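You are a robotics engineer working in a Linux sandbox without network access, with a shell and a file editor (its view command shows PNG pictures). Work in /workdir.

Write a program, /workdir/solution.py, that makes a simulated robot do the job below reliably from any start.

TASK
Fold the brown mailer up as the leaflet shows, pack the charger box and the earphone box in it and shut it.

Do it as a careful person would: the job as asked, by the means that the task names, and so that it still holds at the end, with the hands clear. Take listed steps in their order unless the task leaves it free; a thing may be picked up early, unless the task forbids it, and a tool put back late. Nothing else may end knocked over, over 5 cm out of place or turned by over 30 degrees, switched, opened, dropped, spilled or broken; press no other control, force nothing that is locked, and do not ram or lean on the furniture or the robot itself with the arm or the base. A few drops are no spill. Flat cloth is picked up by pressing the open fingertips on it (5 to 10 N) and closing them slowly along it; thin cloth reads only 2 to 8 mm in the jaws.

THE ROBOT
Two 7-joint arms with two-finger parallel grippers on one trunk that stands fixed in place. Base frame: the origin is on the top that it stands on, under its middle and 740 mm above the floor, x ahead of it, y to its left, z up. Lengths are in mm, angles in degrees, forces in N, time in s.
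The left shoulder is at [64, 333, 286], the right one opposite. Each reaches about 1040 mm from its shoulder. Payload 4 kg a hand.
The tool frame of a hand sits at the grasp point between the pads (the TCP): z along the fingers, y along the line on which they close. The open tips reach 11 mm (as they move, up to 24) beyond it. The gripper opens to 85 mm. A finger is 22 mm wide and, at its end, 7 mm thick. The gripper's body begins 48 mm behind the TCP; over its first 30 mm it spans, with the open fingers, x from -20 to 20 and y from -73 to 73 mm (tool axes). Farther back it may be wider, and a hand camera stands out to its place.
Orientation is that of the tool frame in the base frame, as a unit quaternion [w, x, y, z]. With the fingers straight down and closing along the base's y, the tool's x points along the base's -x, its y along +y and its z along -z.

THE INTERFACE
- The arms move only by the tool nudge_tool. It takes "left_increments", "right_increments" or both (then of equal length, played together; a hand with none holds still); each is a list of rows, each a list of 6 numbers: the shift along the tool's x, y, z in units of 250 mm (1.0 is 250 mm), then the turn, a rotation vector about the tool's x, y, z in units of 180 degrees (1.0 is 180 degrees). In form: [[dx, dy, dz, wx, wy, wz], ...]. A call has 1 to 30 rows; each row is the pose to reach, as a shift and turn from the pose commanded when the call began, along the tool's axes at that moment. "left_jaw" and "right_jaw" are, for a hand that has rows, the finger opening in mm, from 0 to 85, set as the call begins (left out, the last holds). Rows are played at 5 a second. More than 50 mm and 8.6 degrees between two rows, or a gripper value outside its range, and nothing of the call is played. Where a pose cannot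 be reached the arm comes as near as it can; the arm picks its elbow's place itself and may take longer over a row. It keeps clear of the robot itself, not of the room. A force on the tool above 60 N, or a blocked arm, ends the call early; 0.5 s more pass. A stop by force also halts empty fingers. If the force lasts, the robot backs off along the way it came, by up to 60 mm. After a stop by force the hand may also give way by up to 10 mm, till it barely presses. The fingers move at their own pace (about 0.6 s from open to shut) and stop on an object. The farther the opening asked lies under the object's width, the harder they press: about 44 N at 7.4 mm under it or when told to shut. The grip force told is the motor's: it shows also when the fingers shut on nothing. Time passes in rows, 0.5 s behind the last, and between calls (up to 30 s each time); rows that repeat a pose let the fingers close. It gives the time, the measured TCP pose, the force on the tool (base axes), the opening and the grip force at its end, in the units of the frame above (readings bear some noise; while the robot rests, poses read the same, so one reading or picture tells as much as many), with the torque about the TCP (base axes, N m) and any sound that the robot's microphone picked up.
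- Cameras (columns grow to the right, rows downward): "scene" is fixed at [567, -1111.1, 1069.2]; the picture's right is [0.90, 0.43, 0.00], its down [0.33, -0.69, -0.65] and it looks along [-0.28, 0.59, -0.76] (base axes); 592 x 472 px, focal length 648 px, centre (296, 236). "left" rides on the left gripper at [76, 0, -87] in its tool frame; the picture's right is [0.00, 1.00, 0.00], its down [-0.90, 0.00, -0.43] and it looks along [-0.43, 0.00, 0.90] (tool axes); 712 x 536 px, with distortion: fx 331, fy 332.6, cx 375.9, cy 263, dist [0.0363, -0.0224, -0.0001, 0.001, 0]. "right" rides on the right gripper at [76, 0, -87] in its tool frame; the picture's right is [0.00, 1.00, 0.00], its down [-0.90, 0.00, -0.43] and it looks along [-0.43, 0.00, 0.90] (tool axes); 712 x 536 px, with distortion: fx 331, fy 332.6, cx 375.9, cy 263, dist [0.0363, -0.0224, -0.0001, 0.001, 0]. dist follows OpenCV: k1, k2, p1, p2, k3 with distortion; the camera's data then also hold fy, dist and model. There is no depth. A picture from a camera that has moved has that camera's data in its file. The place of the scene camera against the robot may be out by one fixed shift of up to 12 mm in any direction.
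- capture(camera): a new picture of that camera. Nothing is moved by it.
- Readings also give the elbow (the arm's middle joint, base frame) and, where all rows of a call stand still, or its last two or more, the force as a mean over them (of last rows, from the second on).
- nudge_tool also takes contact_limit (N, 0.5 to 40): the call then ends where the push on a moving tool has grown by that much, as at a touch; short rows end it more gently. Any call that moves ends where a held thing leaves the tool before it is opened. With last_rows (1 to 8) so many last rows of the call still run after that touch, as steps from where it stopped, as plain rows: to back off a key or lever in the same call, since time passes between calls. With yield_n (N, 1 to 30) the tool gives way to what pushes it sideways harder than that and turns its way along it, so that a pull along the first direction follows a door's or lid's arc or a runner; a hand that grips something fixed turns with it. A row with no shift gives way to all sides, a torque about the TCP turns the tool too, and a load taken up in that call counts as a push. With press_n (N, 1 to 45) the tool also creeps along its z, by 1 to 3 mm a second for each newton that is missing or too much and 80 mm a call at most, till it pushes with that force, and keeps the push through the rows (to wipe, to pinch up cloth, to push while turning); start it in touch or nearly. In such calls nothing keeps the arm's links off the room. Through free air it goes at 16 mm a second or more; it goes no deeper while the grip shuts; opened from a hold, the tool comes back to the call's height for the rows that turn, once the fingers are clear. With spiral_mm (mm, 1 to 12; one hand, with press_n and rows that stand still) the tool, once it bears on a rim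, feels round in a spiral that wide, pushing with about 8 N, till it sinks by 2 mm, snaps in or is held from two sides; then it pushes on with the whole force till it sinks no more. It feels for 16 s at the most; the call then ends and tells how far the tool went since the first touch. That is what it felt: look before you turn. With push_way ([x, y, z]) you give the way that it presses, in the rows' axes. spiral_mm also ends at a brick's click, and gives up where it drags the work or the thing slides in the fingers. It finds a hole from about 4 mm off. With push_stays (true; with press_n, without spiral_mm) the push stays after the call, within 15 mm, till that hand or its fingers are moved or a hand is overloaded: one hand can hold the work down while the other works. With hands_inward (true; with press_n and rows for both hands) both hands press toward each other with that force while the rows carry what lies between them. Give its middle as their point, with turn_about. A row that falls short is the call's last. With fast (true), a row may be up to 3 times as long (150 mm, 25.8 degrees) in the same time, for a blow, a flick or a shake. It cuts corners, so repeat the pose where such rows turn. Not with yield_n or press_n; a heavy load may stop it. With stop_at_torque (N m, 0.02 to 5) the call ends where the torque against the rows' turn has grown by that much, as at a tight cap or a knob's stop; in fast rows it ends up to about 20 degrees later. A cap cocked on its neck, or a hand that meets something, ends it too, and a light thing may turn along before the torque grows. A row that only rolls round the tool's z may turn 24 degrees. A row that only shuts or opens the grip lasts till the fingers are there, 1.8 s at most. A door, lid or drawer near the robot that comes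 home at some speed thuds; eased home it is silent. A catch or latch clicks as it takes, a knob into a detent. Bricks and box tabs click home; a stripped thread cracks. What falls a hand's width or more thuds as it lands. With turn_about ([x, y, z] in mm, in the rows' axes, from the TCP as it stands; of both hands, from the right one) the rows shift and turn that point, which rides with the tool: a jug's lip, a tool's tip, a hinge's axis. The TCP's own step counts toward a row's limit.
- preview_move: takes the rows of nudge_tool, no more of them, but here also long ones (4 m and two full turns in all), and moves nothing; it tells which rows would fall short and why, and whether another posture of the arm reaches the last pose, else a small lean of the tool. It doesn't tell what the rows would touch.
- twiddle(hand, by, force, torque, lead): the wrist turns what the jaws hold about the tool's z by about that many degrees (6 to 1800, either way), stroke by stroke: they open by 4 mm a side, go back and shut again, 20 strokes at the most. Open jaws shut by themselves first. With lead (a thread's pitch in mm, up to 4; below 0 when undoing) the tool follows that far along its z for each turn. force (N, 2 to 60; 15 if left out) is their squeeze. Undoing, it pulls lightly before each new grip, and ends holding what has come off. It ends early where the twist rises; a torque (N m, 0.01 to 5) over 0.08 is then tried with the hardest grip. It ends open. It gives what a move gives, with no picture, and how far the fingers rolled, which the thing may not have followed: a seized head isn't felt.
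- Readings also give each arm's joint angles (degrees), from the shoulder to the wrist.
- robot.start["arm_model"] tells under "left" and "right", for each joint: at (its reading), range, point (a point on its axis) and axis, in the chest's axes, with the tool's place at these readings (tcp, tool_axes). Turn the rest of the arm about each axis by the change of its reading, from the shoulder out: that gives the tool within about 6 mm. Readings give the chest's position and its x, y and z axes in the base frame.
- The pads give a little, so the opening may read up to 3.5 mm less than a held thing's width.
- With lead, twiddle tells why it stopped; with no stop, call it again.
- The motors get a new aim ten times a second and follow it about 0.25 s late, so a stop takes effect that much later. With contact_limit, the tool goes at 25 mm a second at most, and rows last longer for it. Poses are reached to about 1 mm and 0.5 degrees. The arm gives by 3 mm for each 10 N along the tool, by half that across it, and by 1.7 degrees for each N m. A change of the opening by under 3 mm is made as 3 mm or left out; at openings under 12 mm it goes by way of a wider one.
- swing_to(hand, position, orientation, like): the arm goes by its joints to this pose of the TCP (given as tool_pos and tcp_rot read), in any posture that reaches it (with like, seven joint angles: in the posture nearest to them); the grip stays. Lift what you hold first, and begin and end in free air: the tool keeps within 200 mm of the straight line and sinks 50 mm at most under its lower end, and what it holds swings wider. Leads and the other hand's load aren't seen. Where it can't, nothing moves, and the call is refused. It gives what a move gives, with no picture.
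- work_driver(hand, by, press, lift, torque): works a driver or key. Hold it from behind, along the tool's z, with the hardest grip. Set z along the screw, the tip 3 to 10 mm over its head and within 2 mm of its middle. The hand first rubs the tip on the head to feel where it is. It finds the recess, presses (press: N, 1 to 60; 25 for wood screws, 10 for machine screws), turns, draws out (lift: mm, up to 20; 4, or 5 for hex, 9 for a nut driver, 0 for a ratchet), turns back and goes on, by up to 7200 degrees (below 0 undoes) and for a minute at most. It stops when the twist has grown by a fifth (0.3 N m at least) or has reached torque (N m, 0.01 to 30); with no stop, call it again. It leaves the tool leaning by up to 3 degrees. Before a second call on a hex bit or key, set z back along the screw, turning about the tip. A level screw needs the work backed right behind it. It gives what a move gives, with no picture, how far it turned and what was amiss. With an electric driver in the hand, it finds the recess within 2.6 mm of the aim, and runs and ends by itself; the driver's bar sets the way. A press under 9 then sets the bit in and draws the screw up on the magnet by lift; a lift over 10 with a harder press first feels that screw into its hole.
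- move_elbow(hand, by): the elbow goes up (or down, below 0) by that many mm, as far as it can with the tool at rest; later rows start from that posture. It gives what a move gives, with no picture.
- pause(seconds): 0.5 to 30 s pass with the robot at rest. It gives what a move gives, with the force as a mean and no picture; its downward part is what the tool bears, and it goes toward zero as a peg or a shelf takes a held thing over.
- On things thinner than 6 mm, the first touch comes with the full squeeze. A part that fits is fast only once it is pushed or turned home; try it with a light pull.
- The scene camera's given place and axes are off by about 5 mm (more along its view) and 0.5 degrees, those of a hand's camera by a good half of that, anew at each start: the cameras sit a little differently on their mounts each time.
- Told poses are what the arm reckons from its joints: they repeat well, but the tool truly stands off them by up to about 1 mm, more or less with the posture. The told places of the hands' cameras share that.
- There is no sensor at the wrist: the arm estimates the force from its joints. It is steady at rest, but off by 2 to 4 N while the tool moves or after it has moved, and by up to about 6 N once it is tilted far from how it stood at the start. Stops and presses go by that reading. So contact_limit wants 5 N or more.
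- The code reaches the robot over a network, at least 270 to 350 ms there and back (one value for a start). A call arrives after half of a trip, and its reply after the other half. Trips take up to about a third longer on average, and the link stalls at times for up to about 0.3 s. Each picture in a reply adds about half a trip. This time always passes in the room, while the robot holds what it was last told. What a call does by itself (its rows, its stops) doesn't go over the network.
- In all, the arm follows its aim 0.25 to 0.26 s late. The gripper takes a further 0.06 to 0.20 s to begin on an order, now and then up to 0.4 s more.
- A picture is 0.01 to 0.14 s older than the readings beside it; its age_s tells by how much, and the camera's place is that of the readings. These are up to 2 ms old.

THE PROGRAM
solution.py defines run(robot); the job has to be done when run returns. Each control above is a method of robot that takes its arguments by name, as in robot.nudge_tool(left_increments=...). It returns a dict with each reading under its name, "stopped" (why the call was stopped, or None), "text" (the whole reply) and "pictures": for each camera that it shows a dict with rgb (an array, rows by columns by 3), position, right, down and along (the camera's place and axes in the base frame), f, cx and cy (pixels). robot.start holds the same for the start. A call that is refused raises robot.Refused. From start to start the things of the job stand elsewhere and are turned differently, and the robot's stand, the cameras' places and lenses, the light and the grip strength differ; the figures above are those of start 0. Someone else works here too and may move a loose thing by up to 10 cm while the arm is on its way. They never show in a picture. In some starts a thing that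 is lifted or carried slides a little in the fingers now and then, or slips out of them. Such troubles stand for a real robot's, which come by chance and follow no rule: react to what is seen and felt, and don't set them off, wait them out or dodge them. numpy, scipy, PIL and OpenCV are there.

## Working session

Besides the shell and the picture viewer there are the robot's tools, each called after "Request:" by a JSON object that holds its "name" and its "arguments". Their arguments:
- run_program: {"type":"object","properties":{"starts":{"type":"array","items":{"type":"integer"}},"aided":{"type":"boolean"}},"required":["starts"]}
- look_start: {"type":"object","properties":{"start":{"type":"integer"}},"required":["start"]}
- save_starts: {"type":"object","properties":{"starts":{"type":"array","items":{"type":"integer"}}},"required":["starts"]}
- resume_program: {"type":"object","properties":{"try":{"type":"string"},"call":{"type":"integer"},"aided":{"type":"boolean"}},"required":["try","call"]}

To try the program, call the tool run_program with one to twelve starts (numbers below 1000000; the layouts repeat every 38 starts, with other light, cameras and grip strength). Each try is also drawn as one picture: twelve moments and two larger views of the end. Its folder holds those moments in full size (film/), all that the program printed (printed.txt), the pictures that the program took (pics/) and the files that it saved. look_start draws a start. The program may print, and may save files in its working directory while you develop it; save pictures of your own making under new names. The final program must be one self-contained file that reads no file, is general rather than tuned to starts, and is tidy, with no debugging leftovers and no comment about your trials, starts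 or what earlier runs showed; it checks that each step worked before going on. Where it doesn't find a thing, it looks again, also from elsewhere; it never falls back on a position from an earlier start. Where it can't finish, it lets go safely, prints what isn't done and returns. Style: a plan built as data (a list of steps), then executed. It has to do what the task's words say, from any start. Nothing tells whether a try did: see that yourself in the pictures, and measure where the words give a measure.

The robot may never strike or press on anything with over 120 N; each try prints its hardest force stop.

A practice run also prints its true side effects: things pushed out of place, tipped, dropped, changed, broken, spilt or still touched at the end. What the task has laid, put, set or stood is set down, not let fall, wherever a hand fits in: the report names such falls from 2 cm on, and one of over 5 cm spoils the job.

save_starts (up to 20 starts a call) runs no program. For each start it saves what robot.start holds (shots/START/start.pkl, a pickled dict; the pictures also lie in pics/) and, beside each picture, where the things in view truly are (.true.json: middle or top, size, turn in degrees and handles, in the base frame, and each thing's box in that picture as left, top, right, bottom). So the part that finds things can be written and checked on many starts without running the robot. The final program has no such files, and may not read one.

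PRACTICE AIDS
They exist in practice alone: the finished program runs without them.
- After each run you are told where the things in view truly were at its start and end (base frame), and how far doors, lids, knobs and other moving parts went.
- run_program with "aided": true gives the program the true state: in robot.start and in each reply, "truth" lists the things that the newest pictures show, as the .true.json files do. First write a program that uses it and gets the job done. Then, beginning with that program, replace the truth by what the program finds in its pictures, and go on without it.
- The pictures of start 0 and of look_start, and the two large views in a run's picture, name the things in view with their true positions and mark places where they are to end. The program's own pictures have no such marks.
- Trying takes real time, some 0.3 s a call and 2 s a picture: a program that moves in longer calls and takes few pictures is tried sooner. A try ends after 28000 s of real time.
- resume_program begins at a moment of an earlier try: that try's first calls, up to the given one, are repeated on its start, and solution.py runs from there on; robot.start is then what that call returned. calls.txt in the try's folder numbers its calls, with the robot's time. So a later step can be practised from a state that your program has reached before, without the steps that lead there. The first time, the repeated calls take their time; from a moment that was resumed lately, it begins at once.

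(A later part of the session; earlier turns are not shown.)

```bash
cd /workdir && cat src/p1_robot.py src/p2_world.py
```

```text
"""Fold the brown mailer, pack the charger box and the earphone box, and shut it.

Lengths are in mm and angles in degrees.  A hand's pose is seven numbers: the place of the
closed fingertips (x, y, z), the heading of the tool's x axis, the lean of the tool's body
away from the vertical (toward x, toward y) and the opening of the jaws.
"""
import itertools
from dataclasses import dataclass, field

import cv2
import numpy as np
from scipy.optimize import least_squares
from scipy.sparse import coo_matrix
from scipy.sparse.csgraph import dijkstra
from scipy.spatial import ConvexHull
from scipy.spatial.transform import Rotation

# ---------------------------------------------------------------- geometry

X, Y, Z, YAW, LEAN_X, LEAN_Y, JAW = range(7)
UP = np.array([0.0, 0.0, 1.0])


def sin(angle):
    return np.sin(np.radians(angle))


def cos(angle):
    return np.cos(np.radians(angle))


def heading(x, y):
    return np.degrees(np.arctan2(y, x))


def wrap(angle):
    return (angle + 180.0) % 360.0 - 180.0


def norm(vectors):
    return np.sqrt(np.einsum("...i,...i", vectors, vectors))


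def stack(*parts):
    return np.stack(np.broadcast_arrays(*parts), -1).astype(float)


def turned(xy, angle):
    c, s = cos(angle), sin(angle)
    return stack(c * xy[..., 0] - s * xy[..., 1], s * xy[..., 0] + c * xy[..., 1])


def to_base(place, points):
    """Points given in the frame of a place on the table (x, y, heading), in the base frame."""
    xy = turned(points, place[..., 2]) + place[..., :2]
    return stack(xy[..., 0], xy[..., 1], points[..., 2])


def to_local(place, points):
    xy = turned(points[..., :2] - place[..., :2], -place[..., 2])
    return stack(xy[..., 0], xy[..., 1], points[..., 2])


def pose(x, y, z, yaw, lean=0.0, toward=0.0, jaw=0.0):
    return stack(x, y, z, yaw, lean * cos(toward), lean * sin(toward), jaw)


def placed(place, poses):
    """Hand poses given in the frame of a place, in the base frame."""
    tip = to_base(place, poses[..., :3])
    lean = turned(poses[..., LEAN_X:JAW], place[..., 2])
    return stack(tip[..., 0], tip[..., 1], tip[..., 2], poses[..., YAW] + place[..., 2],
                 lean[..., 0], lean[..., 1], poses[..., JAW])


def shifted(poses, x=0.0, y=0.0, z=0.0):
    return poses + np.array([x, y, z, 0, 0, 0, 0])


def with_jaw(poses, jaw):
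    poses = poses.copy()
    poses[..., JAW] = jaw
    return poses


def hand_axes(poses):
    """The tool's x axis, its side and its way from the fingertips to the wrist, as rows."""
    lean = np.hypot(poses[..., LEAN_X], poses[..., LEAN_Y])
    toward = heading(poses[..., LEAN_X], poses[..., LEAN_Y])
    up = stack(sin(lean) * cos(toward), sin(lean) * sin(toward), cos(lean))
    ahead = stack(cos(toward) * cos(lean), sin(toward) * cos(lean), -sin(lean))
    aside = stack(-sin(toward), cos(toward), 0.0)
    c, s = cos(poses[..., YAW] - toward)[..., None], sin(poses[..., YAW] - toward)[..., None]
    return np.stack([c * ahead + s * aside, c * aside - s * ahead, up], -2)


def tool_frame(hand_pose):
    """The TCP and the rotation matrix of the tool frame."""
    x, side, up = hand_axes(hand_pose)
    return hand_pose[:3] + TIP * up, np.stack([x, -side, -up], 1)


def pose_of(tcp, quaternion, jaw):
    matrix = Rotation.from_quat(np.roll(quaternion, -1)).as_matrix()
    up = -matrix[:, 2]
    lean, toward = np.degrees(np.arccos(min(up[2], 1.0))), heading(up[0], up[1])
    unturned = hand_axes(pose(0, 0, 0, 0, lean, toward))
    yaw = heading(matrix[:, 0] @ unturned[0], matrix[:, 0] @ unturned[1])
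    return pose(*(np.asarray(tcp) - TIP * up), yaw, lean, toward, jaw)


def box_gap(points, low, high):
    """Signed distance from points to an axis-aligned box."""
    out = np.maximum(low - points, points - high)
    return norm(np.maximum(out, 0.0)) + np.minimum(out.max(-1), 0.0)


def rod_gap(points, start, end):
    along = end - start
    share = np.clip((points - start) @ along / (along @ along), 0.0, 1.0)
    return norm(points - start - share[..., None] * along)


# ---------------------------------------------------------------- the robot's body

HANDS = ("left", "right")
OTHER = {"left": "right", "right": "left"}
SIGN = {"left": 1.0, "right": -1.0}
SHOULDER = {hand: np.array([60.0, 330.0 * SIGN[hand], 286.0]) for hand in HANDS}
UPPER_ARM, FOREARM, HAND_LENGTH = 421.0, 314.0, 335.0
TIP = 24.0                                  # from the TCP to the closed fingertips

# Balls that cover a hand: x, side, height, radius, sideways shift for each mm of opening.
HAND_BALLS = np.array(
    [(0, s * y, h, r, s * k) for s in (1, -1) for y, h, r, k in (
        (1, 13, 13, 0.53), (4, 34, 14, 0.5), (22, 60, 18, 0.3), (41, 86, 20, 0.1),
        (22, 108, 24, 0.05))]
    + [(80, 0, 122, 23, 0), (52, 0, 140, 18, 0), (58, 22, 175, 25, 0), (58, -22, 175, 25, 0),
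       (-42, 0, 124, 22, 0), (0, 0, 148, 42, 0), (0, 0, 192, 42, 0), (0, 0, 238, 42, 0),
       (0, 0, 286, 45, 0), (0, 0, 335, 50, 0)], float)
FOREARM_SHARES = np.array([0.25, 0.5, 0.75, 1.0])
UPPER_ARM_SHARES = np.array([0.2, 0.4, 0.6, 0.8])
RADII = np.r_[HAND_BALLS[:, 3], 46, 46, 48, 58, 50, 50, 50, 50]
IN_HAND = len(HAND_BALLS)
ELBOW = IN_HAND + len(FOREARM_SHARES) - 1

# Rods that cover what stands still: start, end, radius.
STAND = [(np.array(a, float), np.array(b, float), r) for a, b, r in (
    ((60, 330, 0), (60, 330, 290), 52), ((60, -330, 0), (60, -330, 290), 52),
    ((0, 0, 0), (0, 0, 50), 48), ((-70, 0, 95), (42, 0, 95), 32),
    ((-10, 0, 90), (-125, 0, 620), 24), ((-90, 0, 680), (-60, 0, 690), 80))]


def hand_balls(poses, axes=None):
    axes = hand_axes(poses) if axes is None else axes
    spread = HAND_BALLS[:, 1] + HAND_BALLS[:, 4] * poses[..., JAW, None]
    return poses[..., None, :3] + stack(HAND_BALLS[:, 0], spread, HAND_BALLS[:, 2]) @ axes


def posture(hand, poses):
    """With the elbow up: the arm's balls, its room to the joints' limits, its last joint."""
    axes = hand_axes(poses)
    up = axes[..., 2, :]
    wrist = poses[..., :3] + HAND_LENGTH * up
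    span = wrist - SHOULDER[hand]
    length = norm(span)
    way = heading(span[..., 0], span[..., 1])
    out = np.hypot(span[..., 0], span[..., 1])
    bend = (UPPER_ARM ** 2 + length ** 2 - FOREARM ** 2) / (2 * UPPER_ARM * length)
    rise = heading(out, span[..., 2]) + np.degrees(np.arccos(np.clip(bend, -1, 1)))
    elbow = SHOULDER[hand] + UPPER_ARM * stack(cos(rise) * cos(way), cos(rise) * sin(way),
                                               sin(rise))
    forearm = (wrist - elbow) / norm(wrist - elbow)[..., None]
    across = stack(-sin(way), cos(way), 0.0)
    tilt = -(up * forearm).sum(-1)
    joint6 = np.degrees(np.arccos(np.clip(tilt, -1, 1)))
    joint5 = heading(-(up * np.cross(across, forearm)).sum(-1), -(up * across).sum(-1))
    joint7 = heading((axes[..., 0, :] * forearm).sum(-1), (axes[..., 1, :] * forearm).sum(-1))
    room = np.min([length - 250, 728 - length, out - 110, 2 * (114 - joint6), 3 * (joint6 - 6),
                   115 - np.abs(joint5), 1.5 * (170 - np.abs(joint7))], 0)
    balls = np.concatenate([
        hand_balls(poses, axes),
        wrist[..., None, :] + FOREARM_SHARES[:, None] * (elbow - wrist)[..., None, :],
        elbow[..., None, :] + UPPER_ARM_SHARES[:, None] * (SHOULDER[hand] - elbow)[..., None, :]],
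        -2)
    return balls, room, joint7


def stand_gap(balls):
    """The gap from an arm's hand and forearm to the arms' bases and the mast."""
    moving = slice(0, IN_HAND + len(FOREARM_SHARES))
    return np.min([(rod_gap(balls[..., moving, :], a, b) - RADII[moving]).min(-1) - r
                   for a, b, r in STAND], 0)


def mutual_gap(one, other):
    square = ((one ** 2).sum(-1)[..., :, None] + (other ** 2).sum(-1)[..., None, :]
              - 2 * one @ np.swapaxes(other, -1, -2))
    gaps = np.sqrt(np.maximum(square, 0.0))
    return (gaps - RADII[:one.shape[-2], None] - RADII[:other.shape[-2]]).min((-1, -2))


def way_from_base(hand, poses):
    wrist = poses[..., :3] + HAND_LENGTH * hand_axes(poses)[..., 2, :] - SHOULDER[hand]
    return heading(wrist[..., 0], wrist[..., 1])


def unwound(hand, hand_pose, twist=None):
    """The same pose, its heading counted so that the wrist's dead angle is never crossed."""
    hand_pose = hand_pose.copy()
    twist = posture(hand, hand_pose)[2] if twist is None else twist
    near = way_from_base(hand, hand_pose) - twist
    hand_pose[YAW] = near + wrap(hand_pose[YAW] - near)
    return hand_pose


def steps_between(start, end, step, turn):
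    change = end - start
    return int(np.ceil(max(norm(change[:3]) / step, norm(change[LEAN_X:JAW]) / turn,
                           norm(change[YAW:JAW]) / turn, 1e-6)))


def dense(keys, step=45.0, turn=8.0):
    """Poses along straight lines through the keys, without the first key."""
    path = []
    for start, end in zip(keys, keys[1:]):
        count = steps_between(start, end, step, turn)
        path += [start + (end - start) * (k + 1) / count for k in range(count)]


class Halt(Exception):
    """The step at hand can't go on."""


class Arms:
    """Plays hand poses on the robot and keeps track of what each hand was last told."""

    def __init__(self, robot):
        self.robot = robot
        self.reading = robot.start
        self.told = {hand: self.measured(hand) for hand in HANDS}
        for hand in HANDS:
            self.told[hand][JAW] = min(self.told[hand][JAW], 85.0)
        self.sounds = []

    def measured(self, hand):
        found = pose_of(self.reading[hand + "_tool_pos"], self.reading[hand + "_tcp_rot"],
                        self.gap(hand))
        return unwound(hand, found, SIGN[hand] * self.reading[hand + "_joint angles"][6])

    def gap(self, hand):
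        return self.reading[hand + "_finger_gap"]

    def force(self, hand):
        return np.array(self.reading[hand + "_contact_force"])

    def lag(self, hand):
        """How far the fingertips are kept from where they were told to be."""
        return (self.told[hand] - self.measured(hand))[:3]

    def settle(self, hand):
        """In free air, count from where the hand truly is."""
        self.told[hand][:JAW] = self.measured(hand)[:JAW]

    def take(self, reply):
        self.reading = reply
        if reply.get("sound"):
            self.sounds.append(str(reply["sound"]))

    def rows(self, hand, path):
        tcp, matrix = tool_frame(self.told[hand])
        frames = [tool_frame(p) for p in path]
        return [np.r_[(p - tcp) @ matrix / 250,
                      Rotation.from_matrix(matrix.T @ m).as_rotvec() / np.pi].tolist()
                for p, m in frames]

    def play(self, paths, **options):
        """Play dense paths, one a hand.  Returns why they were stopped, or None."""
        count = max(len(path) for path in paths.values())
        paths = {hand: path[np.minimum(np.arange(count), len(path) - 1)]
                 for hand, path in paths.items()}
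        start = 0
        while start < count:
            end = min(start + 30, count)
            for hand, path in paths.items():
                same = ((path[start:end, JAW] == path[start, JAW])
                        & (np.abs(path[start:end, YAW] - path[start, YAW]) < 140))
                end = start + (len(same) if same.all() else int(same.argmin()))
            call = dict(options)
            for hand, path in paths.items():
                call[hand + "_increments"] = self.rows(hand, path[start:end])
                if path[start, JAW] != self.told[hand][JAW]:
                    call[hand + "_jaw"] = float(path[start, JAW])
            self.take(self.robot.nudge_tool(**call))
            for hand, path in paths.items():
                self.told[hand] = path[end - 1].copy()
                if self.reading["stopped"] or f"{hand} hand out of reach" in self.reading["text"]:
                    self.settle(hand)
            if self.reading["stopped"]:
                return self.reading["stopped"]
            start = end
        return None

    def path(self, hand, keys, step=45.0, turn=8.0):
        """A dense path from the hand's pose through the keys; the jaws change at once."""
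        path, last = [], self.told[hand]
        for key in np.reshape(keys, (-1, 7)):
            key = unwound(hand, key)
            path.append(with_jaw(dense([last, key], step, turn), key[JAW]))
            last = key
        return np.concatenate(path)

    def move(self, hand, keys, step=45.0, turn=8.0, **options):
        return self.play({hand: self.path(hand, keys, step, turn)}, **options)

    def push(self, hand, keys, way, force, **options):
        """Go through the keys while pushing that way with that force."""
        way = tool_frame(self.told[hand])[1].T @ way
        stopped = self.move(hand, keys, press_n=force, push_way=way.tolist(), **options)
        self.settle(hand)
        return stopped

    def wait(self, seconds):
        self.take(self.robot.pause(seconds=seconds))


# ---------------------------------------------------------------- the things
# The mailer's own frame: u to the right, v toward the lid, from the middle of its floor.

@dataclass
class Panel:
    parent: str
    hinge: np.ndarray       # a point of its crease on the flat blank
    outward: float          # heading from the crease to its free end
    outline: np.ndarray

    def __post_init__(self):
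        self.hinge = np.array([*self.hinge, CARD / 2])
        self.outline = np.array([(u, v, CARD / 2) for u, v in self.outline], float)
        self.sides = ConvexHull(self.outline[:, :2]).equations

    def gap(self, points):
        """Distance from points, given on the flat blank, to the panel."""
        aside = (points[..., :2] @ self.sides[:, :2].T + self.sides[:, 2]).max(-1)
        return np.hypot(np.maximum(aside, 0), points[..., 2] - CARD / 2) - CARD / 2


def mirrored(half):
    return half + [(-u, v) for u, v in reversed(half)]


def blank():
    """The panels of the flat blank, parents first."""
    panels = {
        "floor": Panel("", (0, 0), 0, mirrored([(98.3, -56.5), (98.3, 56.5)])),
        "front wall": Panel("floor", (0, -56.5), -90, mirrored(
            [(0, -109), (7, -112), (10, -119), (95, -119), (95, -56.5)])),
        "back wall": Panel("floor", (0, 56.5), 90, mirrored([(95, 56.5), (95, 119.4)])),
        "lid": Panel("back wall", (0, 119.4), 90, mirrored([(86.9, 119.4), (86.9, 228.9)])),
        "flap": Panel("lid", (0, 228.9), 90, mirrored(
            [(84, 228.9), (84, 268), (79, 280), (67, 285)]))}
    ear = [(95, 59), (145, 59), (145, 102), (123, 117), (95, 117)]
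    for side, s in SIDES.items():
        def add(name, parent, hinge, outline):
            panels[f"{side} {name}"] = Panel(parent, (s * hinge, 0), 90 - 90 * s,
                                             [(s * u, v) for u, v in outline])
        add("front ear", "front wall", 95, [(u, -v) for u, v in ear])
        add("back ear", "back wall", 95, ear)
        add("wing", "lid", 86.9, [(86.9, 121), (100, 124.4), (117, 136.4), (132, 154.4),
                                  (143, 171.4), (143, 203), (86.9, 222)])
        add("outer wall", "floor", 98.3, [(98.3, -57), (161.3, -57), (161.3, 57), (98.3, 57)])
        add("wall top", f"{side} outer wall", 161.3,
            [(161.3, -54), (168.2, -54), (168.2, 54), (161.3, 54)])
        add("inner wall", f"{side} wall top", 168.2,
            [(168.2, -53), (230, -51), (230, 51), (168.2, 53)])
    return panels


CARD = 3.0
SIDES = {"left": -1, "right": 1}
PANELS = blank()
FLAT = {name: 0.0 for name in PANELS}
BOXES = {"charger box": np.array([98.0, 52.0, 20.0]), "earphone box": np.array([78.0, 50.0, 18.0])}
TABLE = np.array([700.0, 375.0])            # half sizes; the wall runs along its +y edge
LEAFLET = np.array([210.0, 96.5, 265.0])    # half sizes and height; it faces -y
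LEAFLET_RAKE = 26.8                         # its board leans back by this much


def panel_frames(folds):
    """For each panel, the rotation and shift that take it from the flat blank to its place."""
    frames = {"": (np.eye(3), np.zeros(3))}
    for name, panel in PANELS.items():
        axis = np.array([sin(panel.outward), -cos(panel.outward), 0.0])
        turn = cv2.Rodrigues(axis * np.radians(folds[name]))[0]
        matrix, shift = frames[panel.parent]
        frames[name] = matrix @ turn, matrix @ (panel.hinge - turn @ panel.hinge) + shift
    return frames


def outlines(folds):
    frames = panel_frames(folds)
    return {name: panel.outline @ frames[name][0].T + frames[name][1]
            for name, panel in PANELS.items()}


def card_gap(balls, folds, names=PANELS):
    """The gap from each ball, given in the mailer's frame, to those panels."""
    frames = panel_frames(folds)
    return np.min([PANELS[name].gap((balls - frames[name][1]) @ frames[name][0])
                   for name in names], 0) - RADII[:balls.shape[-2]]


def card_points(folds):
    """Points all round the panels' edges."""
    points = []
    for outline in outlines(folds).values():
        for a, b in zip(outline, np.roll(outline, -1, 0)):
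            points += list(np.linspace(a, b, int(norm(b - a) // 35) + 1, endpoint=False))
    return thinned(np.array(points), 18)


def thinned(points, spacing):
    return points[np.unique(np.round(points / spacing), axis=0, return_index=True)[1]]


@dataclass
class Scene:
    """Where things stand; each place is x, y and a heading."""
    table: np.ndarray = None
    leaflet: np.ndarray = None
    mailer: np.ndarray = None
    folds: dict = field(default_factory=FLAT.copy)
    boxes: dict = field(default_factory=dict)       # those that lie on the table
    packed: list = field(default_factory=list)

    def room_gap(self, points):
        """Distance from points to the wall and the leaflet."""
        gap = TABLE[1] - to_local(self.table, points)[..., 1]
        if self.leaflet is None:
            return gap
        p = to_local(self.leaflet, points)
        board = p[..., 2] * sin(LEAFLET_RAKE) - (p[..., 1] + LEAFLET[1]) * cos(LEAFLET_RAKE)
        return np.minimum(gap, np.maximum(board, box_gap(p, -LEAFLET, LEAFLET)))

    def box_gap(self, points, name):
        half = BOXES[name] * [0.5, 0.5, 1.0]
        return box_gap(to_local(self.boxes[name], points), -half, half)

    def inset(self, points):
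        """How far points lie within the table's edges."""
        return (TABLE - np.abs(to_local(self.table, points)[..., :2])).min(-1)

    def reach(self, hand, poses):
        """For poses of a hand: its arm's balls, the room that it has, its last joint."""
        balls, room, twist = posture(hand, poses)
        near = room > -15
        some = balls[near]
        room[near] = np.min([room[near], stand_gap(some) - 8,
                             (self.room_gap(some) - RADII).min(-1) - 8], 0)
        return balls, room, twist
```

```bash
cd /workdir && cat src/p3_steps.py
```

```text
# ---------------------------------------------------------------- the steps of the job
# All poses here are in the mailer's frame.  One hand works, the other holds the card down.

@dataclass
class Stroke:
    keys: np.ndarray
    step: float = 12.0      # mm a row
    dwell: float = 0.0      # seconds to stay at its end
    bears: float = 0.0      # the force with which it bears on an edge of the card
    toward: float = 0.0     # the heading of that force
    exact: bool = False     # whether to make up at its end for what the arms give way
    tilt: float = 0.0       # by how much the holding hand raises the mailer's right end

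    def __post_init__(self):
        self.keys = np.reshape(self.keys, (-1, 7))


@dataclass
class Fold:
    """A step that folds panels: the ways to work it, and where the card may be held."""
    name: str
    ways: list              # each a list of strokes that begins and ends in free air
    holds: np.ndarray
    sets: dict              # the angles at which it leaves its panels
    passes: list = ()       # angles on the way, of which the holding hand keeps clear
    spare: list = ()        # panels of which the working hand keeps clear
    line: tuple = None      # the heading of its hardest push, and how far aside it may be held

    def prepare(self, before):
        """Work out which ways go with which holds, given the folds made before."""
        self.before, self.after = before, {**before, **self.sets}
        paths = [dense(np.concatenate([s.keys for s in way]), 14, 8) for way in self.ways]
        self.samples = np.array([path[spread_out(path, 6)] for path in paths])
        holding = hand_balls(self.holds)
        coming = hand_balls(np.array([drawn_back(self.holds, by) for by in range(0, 81, 16)]))
        clear = np.min(
            [holding_gap(coming, self.holds, before, PANELS).min(0)]
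            + [holding_gap(holding, self.holds, {**before, **angles}, PANELS)
               for angles in (self.sets, *self.passes)], 0)
        self.fits = np.array([mutual_gap(hand_balls(path)[:, None], holding).min(0)
                              for path in paths]) - ARMS_APART
        if self.spare:
            states = before, {**before, "back wall": before["back wall"] - 10}
            gaps = [[min(card_gap(hand_balls(path), folds, self.spare).min() for folds in states)]
                    for path in paths]
            self.fits = np.minimum(self.fits, 4 * np.array(gaps) - 6)
        aside = np.zeros(self.fits.shape)
        if self.line:
            offsets = turned(self.holds - np.array([way[1].keys[0] for way in self.ways])[:, None],
                             -self.line[0])[..., 1]
            aside = np.where(pinches(self.holds), 20, 36 * np.abs(offsets) / self.line[1])
        self.fits = np.minimum(self.fits, np.minimum(5 * clear + 5, 4 * (44 - aside)))
        ways, holds = self.fits.max(1) > 0, self.fits.max(0) > 0
        self.ways = [way for way, good in zip(self.ways, ways) if good]
        self.samples, self.holds = self.samples[ways], self.holds[holds]
        self.fits = self.fits[ways][:, holds]
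        self.awkward = 0.05 * (2 * norm(self.samples[..., LEAN_X:JAW]).min(-1)[:, None]
                               + norm(self.holds[:, LEAN_X:JAW]) + aside[ways][:, holds])

    def rooms(self, scene, places):
        return best_ways(scene, self, places)[:, 0]


ARMS_APART = 14.0
HOLD_FORCE, HOLD_OPENING = 34.0, 44.0
GRIP_HEIGHT, GRIP_OPENING = 26.0, 34.0
WALL_BEND, WALL_DWELL = 148.0, 12.0     # a wall bent over this far springs back to upright


def spread_out(path, count):
    """Indices of a few poses that stand for a whole path."""
    marks = hand_balls(path)[:, [0, -1]].reshape(len(path), -1)
    chosen = [int(path[:, Z].argmin())]
    while len(chosen) < count:
        chosen.append(int(norm(marks[:, None] - marks[chosen]).min(1).argmax()))
    return sorted(chosen)


def pinches(holds):
    return holds[..., Z] > GRIP_HEIGHT / 2


def holding_gap(balls, holds, folds, names):
    """The gap from a holding hand to the raised panels, but for the one that it pinches."""
    raised = [name for name, outline in outlines(folds).items()
              if name in names and outline[:, 2].max() > 8]
    return np.min([card_gap(balls, folds, [name]).min(-1)
                   + 99 * (pinches(holds) & (name == "front wall")) for name in raised]
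                  + [np.full(balls.shape[:-2], 99.0)], 0)


def drawn_back(poses, by):
    """The same poses, drawn back along the tool."""
    poses = poses.copy()
    poses[..., :3] += by * hand_axes(poses)[..., 2, :]
    return poses


def holds_at(spots, leans=None, opening=HOLD_OPENING):
    """Poses that set both parted fingertips on the card, with the hand leaning all ways."""
    leans = leans or [(lean, toward) for lean in (0, 16, 30)
                      for toward in range(0, 360 if lean else 180, 30)]
    return np.array([pose(u, v, 8 * sin(lean) - 1, toward + yaw, lean, toward, opening)
                     for u, v in spots for lean, toward in leans for yaw in (0, 180)])


def grips_on(name, spots, leans):
    """Poses that pinch the upright front wall or flap, leaning along it."""
    v = PANELS[name].hinge[1]
    return np.array([pose(u, v, GRIP_HEIGHT, yaw, lean, 0, GRIP_OPENING) for u in spots
                     for lean in leans for yaw in (0, 180)])


def holds_in_tray(s):
    """Pinches on the front wall, toward one end of the tray."""
    return grips_on("front wall", (0, s * 25, s * 52), s * np.array([-24, -12, 0, 12, 24, 36]))


def tilted(hold, angle):
    """A pinch on the front wall, moved so that it tips the mailer up on one end."""
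    rise = (hold[X] + 120 * np.sign(angle)) * sin(angle)
    return shifted(hold, x=-hold[Z] * sin(angle), z=rise) - angle * np.eye(7)[LEAN_X]


def pressing(hand, hold, depth):
    """The pose to ask for so that the arm, giving way by that depth, bears straight down."""
    outward = hold[:2] - SHOULDER[hand][:2]
    return shifted(hold, *(-0.3 * depth * outward / norm(outward)), -depth)


@dataclass
class Blade:
    """The shut fingers set across a crease; they touch the card with their inner edge."""
    origin: tuple           # a point of the crease
    outward: float
    camera_out: bool
    along: float            # lean along the crease

    def at(self, out, z, lean=0.0):
        """The pose with that edge so far out from the crease, the hand leaning outward."""
        tilt = turned(stack(lean, self.along), self.outward)
        key = stack(0, 0, 0, self.outward + (0 if self.camera_out else 180),
                    tilt[..., 0], tilt[..., 1], 0)
        across = hand_axes(key)[..., 0, :] * (1 if self.camera_out else -1)
        edge = to_base(np.array([*self.origin, self.outward]), stack(out, 0, z))
        tip = edge + 11 * across + UP * 7 * abs(sin(self.along))
        return key * np.ones(tip.shape[:-1] + (1,)) + np.pad(tip, [(0, 0)] * (tip.ndim - 1) + [(0, 4)])

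    def on(self, angle, radius, lean=0.0):
        """The pose with that edge on the underside of a panel folded to that angle."""
        return self.at(*underside(angle, radius), lean)


def underside(angle, radius):
    return (radius * cos(angle) + CARD / 2 * sin(angle),
            radius * sin(angle) + CARD / 2 * (1 - cos(angle)))


def blades(origins, outward, alongs=(-20, 0, 20)):
    return [Blade(origin, outward, camera_out, along) for origin in origins
            for camera_out in (True, False) for along in alongs]


def pick_up(blade, length, angle, force):
    """Strokes that lift a flat panel by friction, let it sink back and get the fingers under."""
    turn = np.r_[0, 0, 0, 0, 1, 2, 4, np.arange(7, angle + 1, 3.5)]
    clear = length + 10
    return [Stroke([blade.at(clear, 45), blade.at(clear, 10)], 30),
            Stroke([blade.at(clear, -1), blade.at(length, -1)], 4),
            Stroke(shifted(blade.on(turn, length), z=-1), bears=force, toward=blade.outward + 180),
            Stroke([blade.at(clear, 16), blade.at(clear, 2), blade.at(length - 3, 2)], 10)]


def crease(blade, length, force, most, dwell, lean):
    """Fold a flat panel over to that angle and let it spring back."""
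    rising, over = np.arange(20, 91, 10), np.linspace(90, most, 10)
    out, z = underside(rising, length)
    back = np.linspace(most, 80, 6)
    leaning = lambda angle: lean * np.clip((angle - 80) / 50, 0, 1)
    return pick_up(blade, length, 38.5, force) + [
        Stroke(np.r_[blade.at(out - 2, z - 14), blade.on(over, length - 13, leaning(over))],
               12, dwell, exact=True),
        Stroke(np.r_[blade.on(back, length - 13, leaning(back)),
                     [blade.at(length, length - 13), blade.at(length, length + 30)]], 18)]


def crease_step(name, length, force, spots, most, dwell, rest, held):
    panel = PANELS[name]
    origins = [panel.hinge[:2] + spot for spot in np.array(spots, float)]
    ways = [crease(blade, length, force, most, dwell, lean)
            for blade in blades(origins, panel.outward) for lean in (0, 18)[:1 + (most > 120)]]
    return Fold(name, ways, holds_at(held), {name: rest}, [{name: 120}, {name: most}],
                line=(panel.outward, 32))


def flap_step():
    return crease_step("flap", 56, 13, [(-35, 0), (0, 0), (35, 0)], 108, 0, 55,
                       [(u, 145) for u in (-30, 0, 30)])


def front_step():
    step = crease_step("front wall", 62.5, 14, [(-32, 0), (32, 0)], WALL_BEND, WALL_DWELL, 90,
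                       [(u, 25) for u in (-30, 0, 30)])
    step.sets.update({f"{side} front ear": -15 for side in SIDES})
    return step


def holds_on_sides():
    """Holds on the flat side panels, beyond the sweep of the wings."""
    return np.concatenate([
        holds_at([(s * 168, 0), (s * 188, 0)], [(0, 0)] + [
            (lean, 90 - 90 * s + turn) for lean in (14, 28) for turn in (-45, 0, 45)], 62)
        for s in SIDES.values()])


def raise_step():
    """Draw the lid up by its flap, so that the back wall stays raised."""
    ways = []
    for s, along, yaw in itertools.product(SIDES.values(), (-24, -12, 0, 12), (0, 180)):
        def grip(angle, jaw=0.0):
            lean = -0.25 * np.asarray(angle, float)
            return stack(s * 50, 56.5 + 171.5 * cos(angle) + GRIP_HEIGHT * sin(lean),
                         171.5 * sin(angle) + GRIP_HEIGHT * cos(lean), yaw, s * along, lean, jaw)
        start, end = grip(0, GRIP_OPENING), grip(50, GRIP_OPENING)
        edge = shifted(drawn_back(start, 16), y=28)
        ways.append([Stroke([drawn_back(edge, 42), edge, start], 15), Stroke(grip(0)),
                     Stroke(grip(np.linspace(8, 98, 11)), 14, 4), Stroke(grip([82, 66, 50]), 20),
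                     Stroke(end), Stroke(drawn_back(end, 60), 20)])
    return Fold("lid", ways, holds_on_sides(), {"back wall": 48, "flap": 45}, [{"back wall": 98}],
                line=(90, 135))


def back_step():
    """Get behind the back wall and push it over, lid and all."""
    turn = np.linspace(75, WALL_BEND, 10)
    push, radial = stack(0, -sin(turn), cos(turn)), stack(0, cos(turn), sin(turn))
    ways = []
    for s, along, yaw in itertools.product(SIDES.values(), (-24, -12, 0, 12), (0, 180)):
        arc = stack(0, 0, 0, yaw, s * along, np.interp(turn, (85, WALL_BEND), (34, 10)), 0)
        arc = touching(arc, [s * 72, 56.5, CARD / 2] + 52 * radial, push)
        behind = shifted(arc[0], y=62, z=-26)
        ways.append([Stroke([shifted(behind, y=45, z=45), behind], 25),
                     Stroke(arc, 12, WALL_DWELL, exact=True),
                     Stroke([*arc[::-1], shifted(arc[0], y=30, z=45)], 16)])
    sets = {"back wall": 90, **{f"{side} back ear": -15 for side in SIDES}}
    return Fold("back wall", ways, holds_on_sides(), sets,
                [{"back wall": angle} for angle in (70, 110, 130, WALL_BEND)], line=(90, 120))


FINGERS = np.array([(x, y, h) for x in (-11, 11) for y, h in
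                    ((7, 0), (-7, 0), (13, 6), (-13, 6), (13, 30), (-13, 30))], float)


def touching(poses, spots, ways):
    """These poses, moved so that the shut fingers push the card that way at those spots."""
    width = (FINGERS @ hand_axes(poses) * ways[..., None, :]).sum(-1).max(-1) + CARD / 2
    poses[..., :3] = spots - ways * width[..., None]
    return poses


def swing_step(name, radius, height, most, spare):
    """Push an ear or a wing round its upright crease."""
    hinge = PANELS[name].hinge
    s, e = np.sign(hinge[X]), -1 if "front" in name else 1
    turn = np.r_[0, 0, np.arange(30, 150, 20), most]
    radius = np.interp(turn, (0, 90), (radius + 7, radius))
    push = stack(-s * sin(turn), -e * cos(turn), 0)
    spot = stack(hinge[X] + s * radius * cos(turn), e * (56.5 - radius * sin(turn)), height)
    spot[0] -= 34 * push[0]
    out, along = 90 - 90 * s, -90 * e
    swing = lambda share: np.interp(turn, (20, 150), (out, out + share * wrap(along - out)))
    leans = [(0, 0), (18, out), (18, 90), (18, -90), (20, swing(1)), (28, swing(1))]
    arcs = [pose(0 * turn, 0, 0, yaw, lean, toward)
            for yaw in range(0, 360, 45) for lean, toward in leans]
    arcs += [pose(0, 0, 0, swing(roll) + yaw, np.interp(turn, (30, 110), leans), swing(share))
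             for leans in ((30, 24), (38, 26), (45, 32)) for share in (0.75, 1)
             for roll in (0.5, 1) for yaw in (-25, 0, 25)]
    ways = []
    for arc in arcs:
        arc = touching(arc, spot, push)
        away = shifted(arc[4], s * 8)
        ways.append([Stroke([drawn_back(arc[0], 65), arc[0]], 30), Stroke(arc, 12, 2),
                     Stroke([*arc[:4:-1], away, drawn_back(away, 65)], 20)])
    return Fold(name, ways, holds_in_tray(-s), {name: 90}, spare=spare)


def ear_step(side, end):
    return swing_step(f"{side} {end} ear", 36, {"front": 27, "back": 16}[end], 162, ["lid", "flap", f"{side} wing"])


def wing_step(side):
    return swing_step(f"{side} wing", 44, 122, 164, ["lid", "flap"])


def straighten_step(side):
    """Push a wing from behind, so that the back wall stands upright again."""
    s, ways = SIDES[side], []
    leans = [(0, 0), (14, 90), (16, 90 - 90 * s), (28, 90 - 90 * s), (24, 90 - 45 * s)]
    for yaw, (lean, toward) in itertools.product(range(0, 360, 45), leans):
        start, end = touching(pose([0, 0], 0, 0, yaw, lean, toward),
                              stack(s * 118, np.array([122, 33]), 128), stack([0, 0], -1, 0))
        ways.append([Stroke([drawn_back(start, 50), start], 30), Stroke(end, 15, 1),
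                     Stroke([shifted(end, y=40), drawn_back(shifted(end, y=40), 55)], 20)])
    return Fold(f"back wall from the {side}", ways, holds_in_tray(-s), {},
                spare=["lid", "flap"])


def side_step(side):
    """Get under a side, roll it over the ears and squeeze it till its tabs click home."""
    s, ways = SIDES[side], []
    for (yaw, forward), lean in itertools.product(((-90, 10), (-90, 18), (90, 26)), (18, 26)):
        def finger(path, jaw, leans=lean):
            """Poses that take the tip of the inner finger through these points (u, z)."""
            u, z = np.array(path, float).reshape(-1, 2).T
            keys = stack(s * u, 0, z, yaw, s * np.asarray(leans), -forward, jaw)
            keys[:, :3] += jaw / 2 * s * np.sign(-yaw) * hand_axes(keys)[:, 1]
            return keys
        rising = finger([(210, 33), (180, 68), (166, 78)], 0)
        ways.append([
            Stroke(finger([(275, 70), (262, 7)], 0), 25),
            Stroke(finger([(229, 7), (227, 18)], 0), 10, tilt=6.5 * s),
            Stroke(rising),
            Stroke(with_jaw(rising[-1], 44)),
            Stroke(np.r_[finger([(111, 86), (83, 84), (61, 73)], 44),
                         finger([(59, 50), (58, 24), (62, 11), (72, 10)], 44,
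                                [lean / 2, 0, 0, 0])], 9),
            Stroke(finger([(95, 10)], 0, 0), dwell=1),
            Stroke(finger([(77, 10)], 36, 0)),
            Stroke(drawn_back(finger([(77, 10)], 36, 0), 90), 20)])
    names = [f"{side} {part}" for part in ("outer wall", "wall top", "inner wall")]
    return Fold(f"{side} side", ways, holds_in_tray(-s), dict.fromkeys(names, 90),
                spare=["lid", "flap", f"{side} wing"])
```

```bash
cd /workdir && cat src/p4_planner.py src/p6_job.py
```

```text
# ---------------------------------------------------------------- where and how to work

AMPLE = 30.0                # room beyond this counts for little
ENOUGH = 8.0                # with this much room a step is done where the mailer lies
MOVE_COST, GRIP_COST = 700.0, 400.0
GRID_AXES = np.arange(80, 681, 40.0), np.arange(-720, 721, 40.0), np.arange(-180, 180, 15.0)
GRID = np.stack(np.meshgrid(*GRID_AXES, indexing="ij"), -1).reshape(-1, 3)
GRID_SHAPE = tuple(len(axis) for axis in GRID_AXES)
FLOOR_CORNERS = PANELS["floor"].outline * [0.8, 0.8, 1]


def in_chunks(function, items, size):
    parts = [function(items[k:k + size]) for k in range(0, max(len(items), 1), size)]
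    return np.concatenate(parts)


def lying_room(scene, places, points):
    """The room that card with these edge points has at each place."""
    raised = points[points[:, 2] > 8]

    def room(some):
        gaps = [scene.room_gap(to_base(some[:, None], points)).min(-1) - 12,
                scene.inset(to_base(some[:, None], FLOOR_CORNERS)).min(-1)]
        upright = to_base(some[:, None], raised)
        return np.min(gaps + [rod_gap(upright, a, b).min(-1, initial=999) - r - 8
                              for a, b, r in STAND[:5]], 0)
    return in_chunks(room, places, 2000)


def swept_card(step):
    """Edge points of the card on its way through a step."""
    states = [{name: angle + share * (step.after[name] - angle)
               for name, angle in step.before.items()} for share in (0, 0.2, 0.6, 1)]
    return thinned(np.concatenate([card_points(folds) for folds in states]), 24)


def best_ways(scene, step, places, held=None):
    """For each place: room, working hand, way and hold.  A hold already taken is favoured."""
    def best(some):
        found = np.zeros((len(some), 4))
        found[:, 0] = -99
        for index, hand in enumerate(HANDS):
            work, work_room, twist = scene.reach(hand, placed(some[:, None, None], step.samples))
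            work_room = np.where(np.ptp(twist, axis=-1) < 180, work_room.min(-1), -99)
            rows = np.flatnonzero(work_room.max(-1) > -10)
            holds = placed(some[rows, None], step.holds)
            hold, hold_room, _ = scene.reach(OTHER[hand], holds)
            hold_room = np.minimum(hold_room, scene.inset(holds[..., :3]) - 12)
            rooms = np.broadcast_arrays(work_room[rows, :, None], hold_room[:, None], step.fits)
            merit = (np.minimum(np.min(rooms, 0), AMPLE)
                     + 0.02 * np.minimum(rooms, 70).sum(0) - step.awkward)
            if held is not None and held[0] == OTHER[hand]:
                merit = merit + 12 * ((norm(step.holds - held[1]) < 1) & (merit > ENOUGH))
            merit = merit.reshape(len(rows), step.fits.size)
            top = np.argsort(-merit, -1)[:, :8 if len(places) > 1 else 200]
            ways, takes = np.unravel_index(top, step.fits.shape)
            line = np.arange(len(rows))[:, None]
            apart = mutual_gap(work[rows[:, None], ways], hold[line, takes, None]).min(-1)
            merit = merit[line, top] - np.maximum(AMPLE - apart + ARMS_APART, 0) + np.maximum(
                AMPLE - step.fits[ways, takes], 0)
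            pick = line[:, 0], merit.argmax(-1)
            better = merit[pick] > found[rows, 0]
            found[rows[better]] = stack(merit[pick], index, ways[pick], takes[pick])[better]
        return found

    found = np.zeros((len(places), 4))
    found[:, 0] = np.minimum(lying_room(scene, places, swept_card(step)), 99)
    rows = np.flatnonzero(found[:, 0] > -10)
    lying = found[rows, 0]
    found[rows] = in_chunks(best, places[rows], 60)
    found[rows, 0] = np.minimum(found[rows, 0], 2 * lying + 6)
    return found


def cost_of(room):
    return np.where(room > 0, 0.6 * np.maximum(AMPLE - room, 0) ** 2, np.inf)


def within_reach(scene):
    spans = np.array([norm(GRID[:, :2] - SHOULDER[hand][:2]) for hand in HANDS])
    return (spans.max(0) < 900) & (spans.min(0) > 150) & (scene.inset(GRID * [1, 1, 0]) > 45)


def outlook(scene, steps):
    """For each step and each place of the grid, what it costs to do it there and go on."""
    rows = np.flatnonzero(within_reach(scene))
    costs, onward = {}, np.zeros(len(GRID))
    for step in reversed(steps):
        cost = np.full(len(GRID), np.inf)
        cost[rows] = cost_of(step.rooms(scene, GRID[rows]))
        costs[step.name] = cost + onward
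        onward = np.minimum(costs[step.name], min(costs[step.name].min() + MOVE_COST, 1e5))
    return costs


def handles(folds):
    """The grips by which the mailer can be drawn over the table: (hand, pose) each."""
    names = ["front wall"] if folds["front wall"] > 40 else ["flap"] if folds["flap"] > 40 else []
    return [(hand, grip) for name in names for hand in HANDS
            for grip in grips_on(name, (0,), (-24, 0, 24))]


def drag_room(scene, hand, grip, places, points):
    _, room, twist = scene.reach(hand, placed(places, grip))
    return np.minimum(room, lying_room(scene, places, points) + 5), twist


def between(start, end, step=20.0, turn=6.0):
    count = int(max(norm(end[:2] - start[:2]) / step, abs(end[2] - start[2]) / turn)) + 1
    return np.linspace(start, end, count + 1)


def plan_drag(scene, costs):
    """The legs, (hand, grip, places) each, that take the mailer to the best place in reach."""
    grips, points = handles(scene.folds), card_points(scene.folds)
    rows = np.flatnonzero(scene.inset(GRID * [1, 1, 0]) > 45)
    lying = lying_room(scene, GRID[rows], points)
    rows, lying = rows[lying > 0], lying[lying > 0]
    count, places = len(rows), GRID[rows]
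    index = np.full(len(GRID), -1)
    index[rows] = np.arange(count)
    index = np.pad(index.reshape(GRID_SHAPE), ((1, 1), (1, 1), (0, 0)), constant_values=-1)
    pairs = np.concatenate([stack(index, np.roll(index, shift, (0, 1, 2))).reshape(-1, 2)
                            for shift in itertools.product((-1, 0, 1), repeat=3) if any(shift)])
    a, b = pairs[pairs.min(1) >= 0].astype(int).T
    length = lambda p, q: np.hypot(norm(p[..., :2] - q[..., :2]), 1.5 * wrap(p[..., 2] - q[..., 2]))
    source, first = count * (len(grips) + 1), length(places, scene.mailer)
    edges = []
    for layer, (hand, grip) in enumerate(grips, 1):
        _, room, twist = scene.reach(hand, placed(places, grip))
        worry = 0.4 * (1 + (np.maximum(AMPLE - np.minimum(room, lying), 0) / 12) ** 2)
        good = (room[a] > 3) & (room[b] > 3) & (np.abs(twist[a] - twist[b]) < 60)
        nodes, free = layer * count + np.arange(count), np.flatnonzero(room > 3)
        edges += [stack(nodes[a], nodes[b], length(places[a], places[b]) * worry[b])[good],
                  stack(nodes, np.arange(count), 1.0)[free],
                  stack(np.arange(count), nodes, GRIP_COST + 150 * worry)[free]]
        _, here, twist_here = scene.reach(hand, placed(scene.mailer[None], grip))
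        if here[0] > 0:
            near = free[(first[free] < 75) & (np.abs(twist[free] - twist_here) < 60)]
            edges.append(stack(source, nodes[near], first[near] + cost_of(here[0]) + 1))
    edges = np.concatenate(edges) if edges else np.zeros((0, 3))
    graph = coo_matrix((edges[:, 2], edges[:, :2].astype(int).T), (source + 1, source + 1))
    distance, previous = dijkstra(graph.tocsr(), indices=source, return_predecessors=True)
    total = distance[:count] + costs[rows]
    if not np.isfinite(total).any():
        raise Halt("there is no place within reach at which to go on")
    chain = [int(total.argmin())]
    while previous[chain[0]] != source:
        chain.insert(0, previous[chain[0]])
    legs, start = [], scene.mailer
    for layer, nodes in itertools.groupby(chain, lambda node: node // count):
        if layer:
            way = np.array([start] + [places[node % count] for node in nodes])
            way[:, 2] = np.unwrap(way[:, 2], period=360)
            legs.append((*grips[layer - 1], straightened(scene, *grips[layer - 1], way, points)))
            start = way[-1]
    return legs


def straightened(scene, hand, grip, way, points):
    """The way with its corners cut wherever that leaves as much room."""
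    rooms = drag_room(scene, hand, grip, way, points)[0]
    kept = [0]
    while kept[-1] < len(way) - 1:
        for end in range(len(way) - 1, kept[-1], -1):
            room, twist = drag_room(scene, hand, grip, between(way[kept[-1]], way[end]), points)
            if (room.min() > min(rooms[kept[-1]:end + 1].min() - 2, 20)
                    and np.abs(np.diff(twist)).max() < 60):
                break
        kept.append(end)
    return np.concatenate([between(way[i], way[j])[1:] for i, j in zip(kept, kept[1:])])


def rest_poses(hand):
    """Poses high up, all round the arm's base."""
    way = np.arange(-120, 121, 20.0)
    return np.concatenate([
        pose(SHOULDER[hand][0] + out * cos(way), SHOULDER[hand][1] + out * sin(way), z, way + yaw)
        for out, z in ((300, 400), (380, 300)) for yaw in (-80, 0, 80)])


def air_room(scene, hand, poses, other, load=0.0):
    """The room at poses in free air, and the last joint; other holds the other arm's balls."""
    balls, room, twist = scene.reach(hand, poses)
    gaps = [room, poses[:, Z] - load - 4, mutual_gap(balls, other) - ARMS_APART]
    low = balls[:, :IN_HAND]
    if scene.mailer is not None:
        gaps.append(card_gap(to_local(scene.mailer, low), scene.folds).min(-1) - 8)
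        if load:
            under = to_local(scene.mailer, poses[:, None, :3])
            gaps.append(card_gap(under, scene.folds)[:, 0] + RADII[0] - 58)
    gaps += [(scene.box_gap(low, name) - RADII[:IN_HAND]).min(-1) - 5 - load for name in scene.boxes]
    return np.min(gaps, 0), twist


POSE_SCALE = np.array([1, 1, 1, 1.5, 4, 4, 0])


def plan_route(scene, hand, start, goal, other, load=0.0):
    """A dense path through free air, or None.  It is sought among poses strewn about."""
    ends = with_jaw(np.array([start, unwound(hand, goal)]), max(start[JAW], goal[JAW]))
    end_rooms = air_room(scene, hand, ends, other, load)[0]
    chance = np.random.default_rng(0)

    def spare(poses, margin):
        room, twist = air_room(scene, hand, poses, other, load)
        near = norm((poses[:, None] - ends) * POSE_SCALE) * margin / 200 + end_rooms - 3
        return room - np.minimum(near.min(-1), margin), twist

    def passes(a, b, margin):
        room, twist = spare(np.r_[[a], dense([a, b], 18, 8)], margin)
        return room.min() >= 0 and np.abs(np.diff(twist)).max() < 90

    def search(margin, count):
        share = np.clip(chance.uniform(-0.6, 1.6, (count, 1)), 0, 1)
        scatter = chance.choice([0.25, 0.5, 1, 2], (count, 1)) * [70, 70, 70, 35, 12, 12, 0]
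        nodes = ends[0] + share * (ends[1] - ends[0]) + scatter * (
            chance.normal(size=(count, 7)) + np.eye(7)[Z])
        nodes = nodes[(spare(nodes, margin)[0] > 2) & (norm(nodes[:, LEAN_X:JAW]) < 45)]
        nodes = np.r_[ends, nodes]
        costs = norm((nodes[:, None] - nodes) * POSE_SCALE) ** 1.6
        tried = {}
        for _ in range(150):
            previous = dijkstra(costs, indices=1, return_predecessors=True)[1]
            chain = [0]
            while previous[chain[-1]] >= 0:
                chain.append(previous[chain[-1]])
            if chain[-1] != 1:
                return None
            for edge in zip(chain, chain[1:]):
                if edge not in tried:
                    tried[edge] = passes(*nodes[list(edge)], margin)
                    costs[edge[::-1]] *= tried[edge]
            if all(tried[edge] for edge in zip(chain, chain[1:])):
                return nodes[chain]

    for margin, count in ((30, 250), (14, 500), (4, 1200)):
        keys = ends if passes(*ends, margin) else search(margin, count)
        if keys is not None:
            kept = [0]
            while kept[-1] < len(keys) - 1:
                kept.append(next(k for k in range(len(keys) - 1, 0, -1) if k == kept[-1] + 1
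                                 or passes(keys[kept[-1]], keys[k], margin)))
            return with_jaw(dense(keys[kept]), goal[JAW])
    return None


# ---------------------------------------------------------------- doing the job

class Hands:
    """Moves the hands about the scene and holds the mailer."""

    def __init__(self, robot):
        self.arms, self.scene = Arms(robot), Scene()
        self.held = None    # the hand that holds the mailer, and its pose in the mailer's frame

    def holds(self, hand):
        return self.held is not None and self.held[0] == hand

    def body(self, hand):
        return posture(hand, self.arms.told[hand])[0]

    def route(self, hand, goal, load=0.0):
        return plan_route(self.scene, hand, self.arms.told[hand], goal, self.body(OTHER[hand]), load)

    def follow(self, hand, route):
        stopped = self.arms.play({hand: route})
        if not stopped and norm(self.body(hand)[ELBOW] - self.arms.reading[hand + "_elbow"]) > 70:
            self.arms.take(self.arms.robot.move_elbow(hand=hand, by=200))
        self.arms.settle(hand)
        if stopped or norm((self.arms.told[hand] - route[-1])[:3]) > 10:
            raise Halt(f"the {hand} hand didn't get through: {stopped or 'it fell short'}")

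    def make_room(self, hand, poses, always=False):
        """Take this hand out of the way of those poses of the other hand."""
        other = posture(OTHER[hand], np.reshape(poses, (-1, 7)))[0]
        if not always and mutual_gap(other, self.body(hand)).min() > 45:
            return
        rests = np.array([unwound(hand, key) for key in rest_poses(hand)])
        rests[:, JAW] = self.arms.told[hand][JAW]
        balls, room, _ = self.scene.reach(hand, rests)
        apart = mutual_gap(balls[:, None], other).min(-1)
        merit = (3 * np.minimum(room, 30) + np.minimum(apart, 200 if always else 90)
                 - 0.1 * norm((rests - self.arms.told[hand])[:, :4]))
        for index in [k for k in np.argsort(-merit) if room[k] > 5][:5]:
            route = self.route(hand, rests[index])
            if route is not None:
                return self.follow(hand, route)

    def travel(self, hand, goal, load=0.0):
        """Go through free air; the other hand makes room if it is free to."""
        other, free = OTHER[hand], not self.holds(OTHER[hand])
        if free:
            self.make_room(other, goal)
        route = self.route(hand, goal, load)
        if route is None and free:
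            self.make_room(other, dense([self.arms.told[hand], unwound(hand, goal)], 60, 30), True)
            route = self.route(hand, goal, load)
        if route is None:
            raise Halt(f"there is no clear way for the {hand} hand")
        self.follow(hand, route)

    def at(self, poses):
        return placed(self.scene.mailer, poses)

    def way_in(self, hold):
        """The poses that lead down to a hold; a pinch comes over its panel's edge."""
        if not pinches(hold):
            return np.array([drawn_back(hold, 80), drawn_back(hold, 8)])
        name = "front wall" if hold[Y] < 0 else "flap"
        out, z = underside(self.scene.folds[name], 58)
        out *= np.sign(hold[Y])
        edge = shifted(drawn_back(hold, max(z - 8 - hold[Z], 1)), y=out)
        return np.array([drawn_back(edge, 42), edge, hold])

    def take_hold(self, hand, hold):
        if self.holds(hand) and norm(self.held[1] - hold) < 1:
            return
        self.let_go()
        way = self.at(self.way_in(hold))
        self.make_room(OTHER[hand], way)
        self.travel(hand, way[0])
        self.held = hand, hold
        self.arms.move(hand, way[1:], 15)
        if pinches(hold):
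            self.arms.move(hand, with_jaw(way[-1], 0))
            good = 0.5 < self.arms.gap(hand) < 8
        else:
            free, depth, borne = self.arms.force(hand), 9.0, 0.0
            for _ in range(6):
                if self.arms.move(hand, pressing(hand, self.at(hold), depth), 3):
                    continue
                borne = (self.arms.force(hand) - free)[2]
                if not 3 < borne < HOLD_FORCE - 5:
                    break
                depth = min(depth * HOLD_FORCE / borne, depth + 12)
            good = borne > HOLD_FORCE / 2
        if not good:
            raise Halt(f"the {hand} hand didn't get hold of the mailer")

    def let_go(self):
        if self.held is None:
            return
        (hand, hold), self.held = self.held, None
        here = self.arms.told[hand]
        if pinches(hold):
            self.arms.move(hand, with_jaw(here, hold[JAW]))
        way = self.at(self.way_in(hold))
        for _ in range(2):
            if not self.arms.move(hand, way[::-1], 20):
                break

    def drag(self, hand, grip, places):
        self.take_hold(hand, grip)
        path = with_jaw(placed(places, grip), 0)
        self.make_room(OTHER[hand], path)
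        stopped = self.arms.move(hand, path)
        self.scene.mailer = places[-1]
        if stopped:
            raise Halt(f"the mailer didn't come along: {stopped}")

    def lift_edge(self, hand, stroke):
        """Bear on a panel's edge, lift it and draw off.  Returns what went wrong, or None."""
        keys, toward = self.at(stroke.keys), self.scene.mailer[2] + stroke.toward
        way = stack(cos(toward), sin(toward), 0)
        stopped = self.arms.push(hand, keys, way, stroke.bears)
        beyond = (self.arms.told[hand] - keys[-1])[:3] @ way
        log('   edge beyond %.1f' % beyond, self.arms.told[hand][:3] - keys[-1][:3])
        self.arms.move(hand, shifted(self.arms.told[hand], *(-(30 + beyond) * way)), 10)
        self.arms.settle(hand)
        return stopped or ("the card's edge slipped off the fingers" if beyond > 18 else None)

    def make_up(self, hand, keys):
        """Push on along the last stretch till the hand is truly at its end."""
        way = (keys[-1] - keys[-2])[:3] / norm((keys[-1] - keys[-2])[:3])
        for _ in range(3):
            short = (keys[-1] - self.arms.measured(hand))[:3] @ way
            log('   short %.1f' % short)
            if short < 0.7 or self.arms.move(hand, shifted(self.arms.told[hand], *(short * way)), 8):
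                break

    def work(self, hand, strokes):
        self.travel(hand, self.at(strokes[0].keys[0]))
        tilt = 0.0
        for stroke in strokes:
            if stroke.tilt != tilt:
                tilt, (holder, hold) = stroke.tilt, self.held
                self.arms.move(holder, self.at(with_jaw(tilted(hold, tilt), 0)), 4, 2)
            if not stroke.bears:
                trouble = self.arms.move(hand, self.at(stroke.keys), stroke.step)
            else:
                trouble = self.lift_edge(hand, stroke)
            if trouble:
                self.arms.move(hand, drawn_back(self.arms.told[hand], 40))
                raise Halt(trouble)
            if stroke.exact:
                self.make_up(hand, self.at(stroke.keys))
            if stroke.dwell:
                self.arms.wait(stroke.dwell)
```

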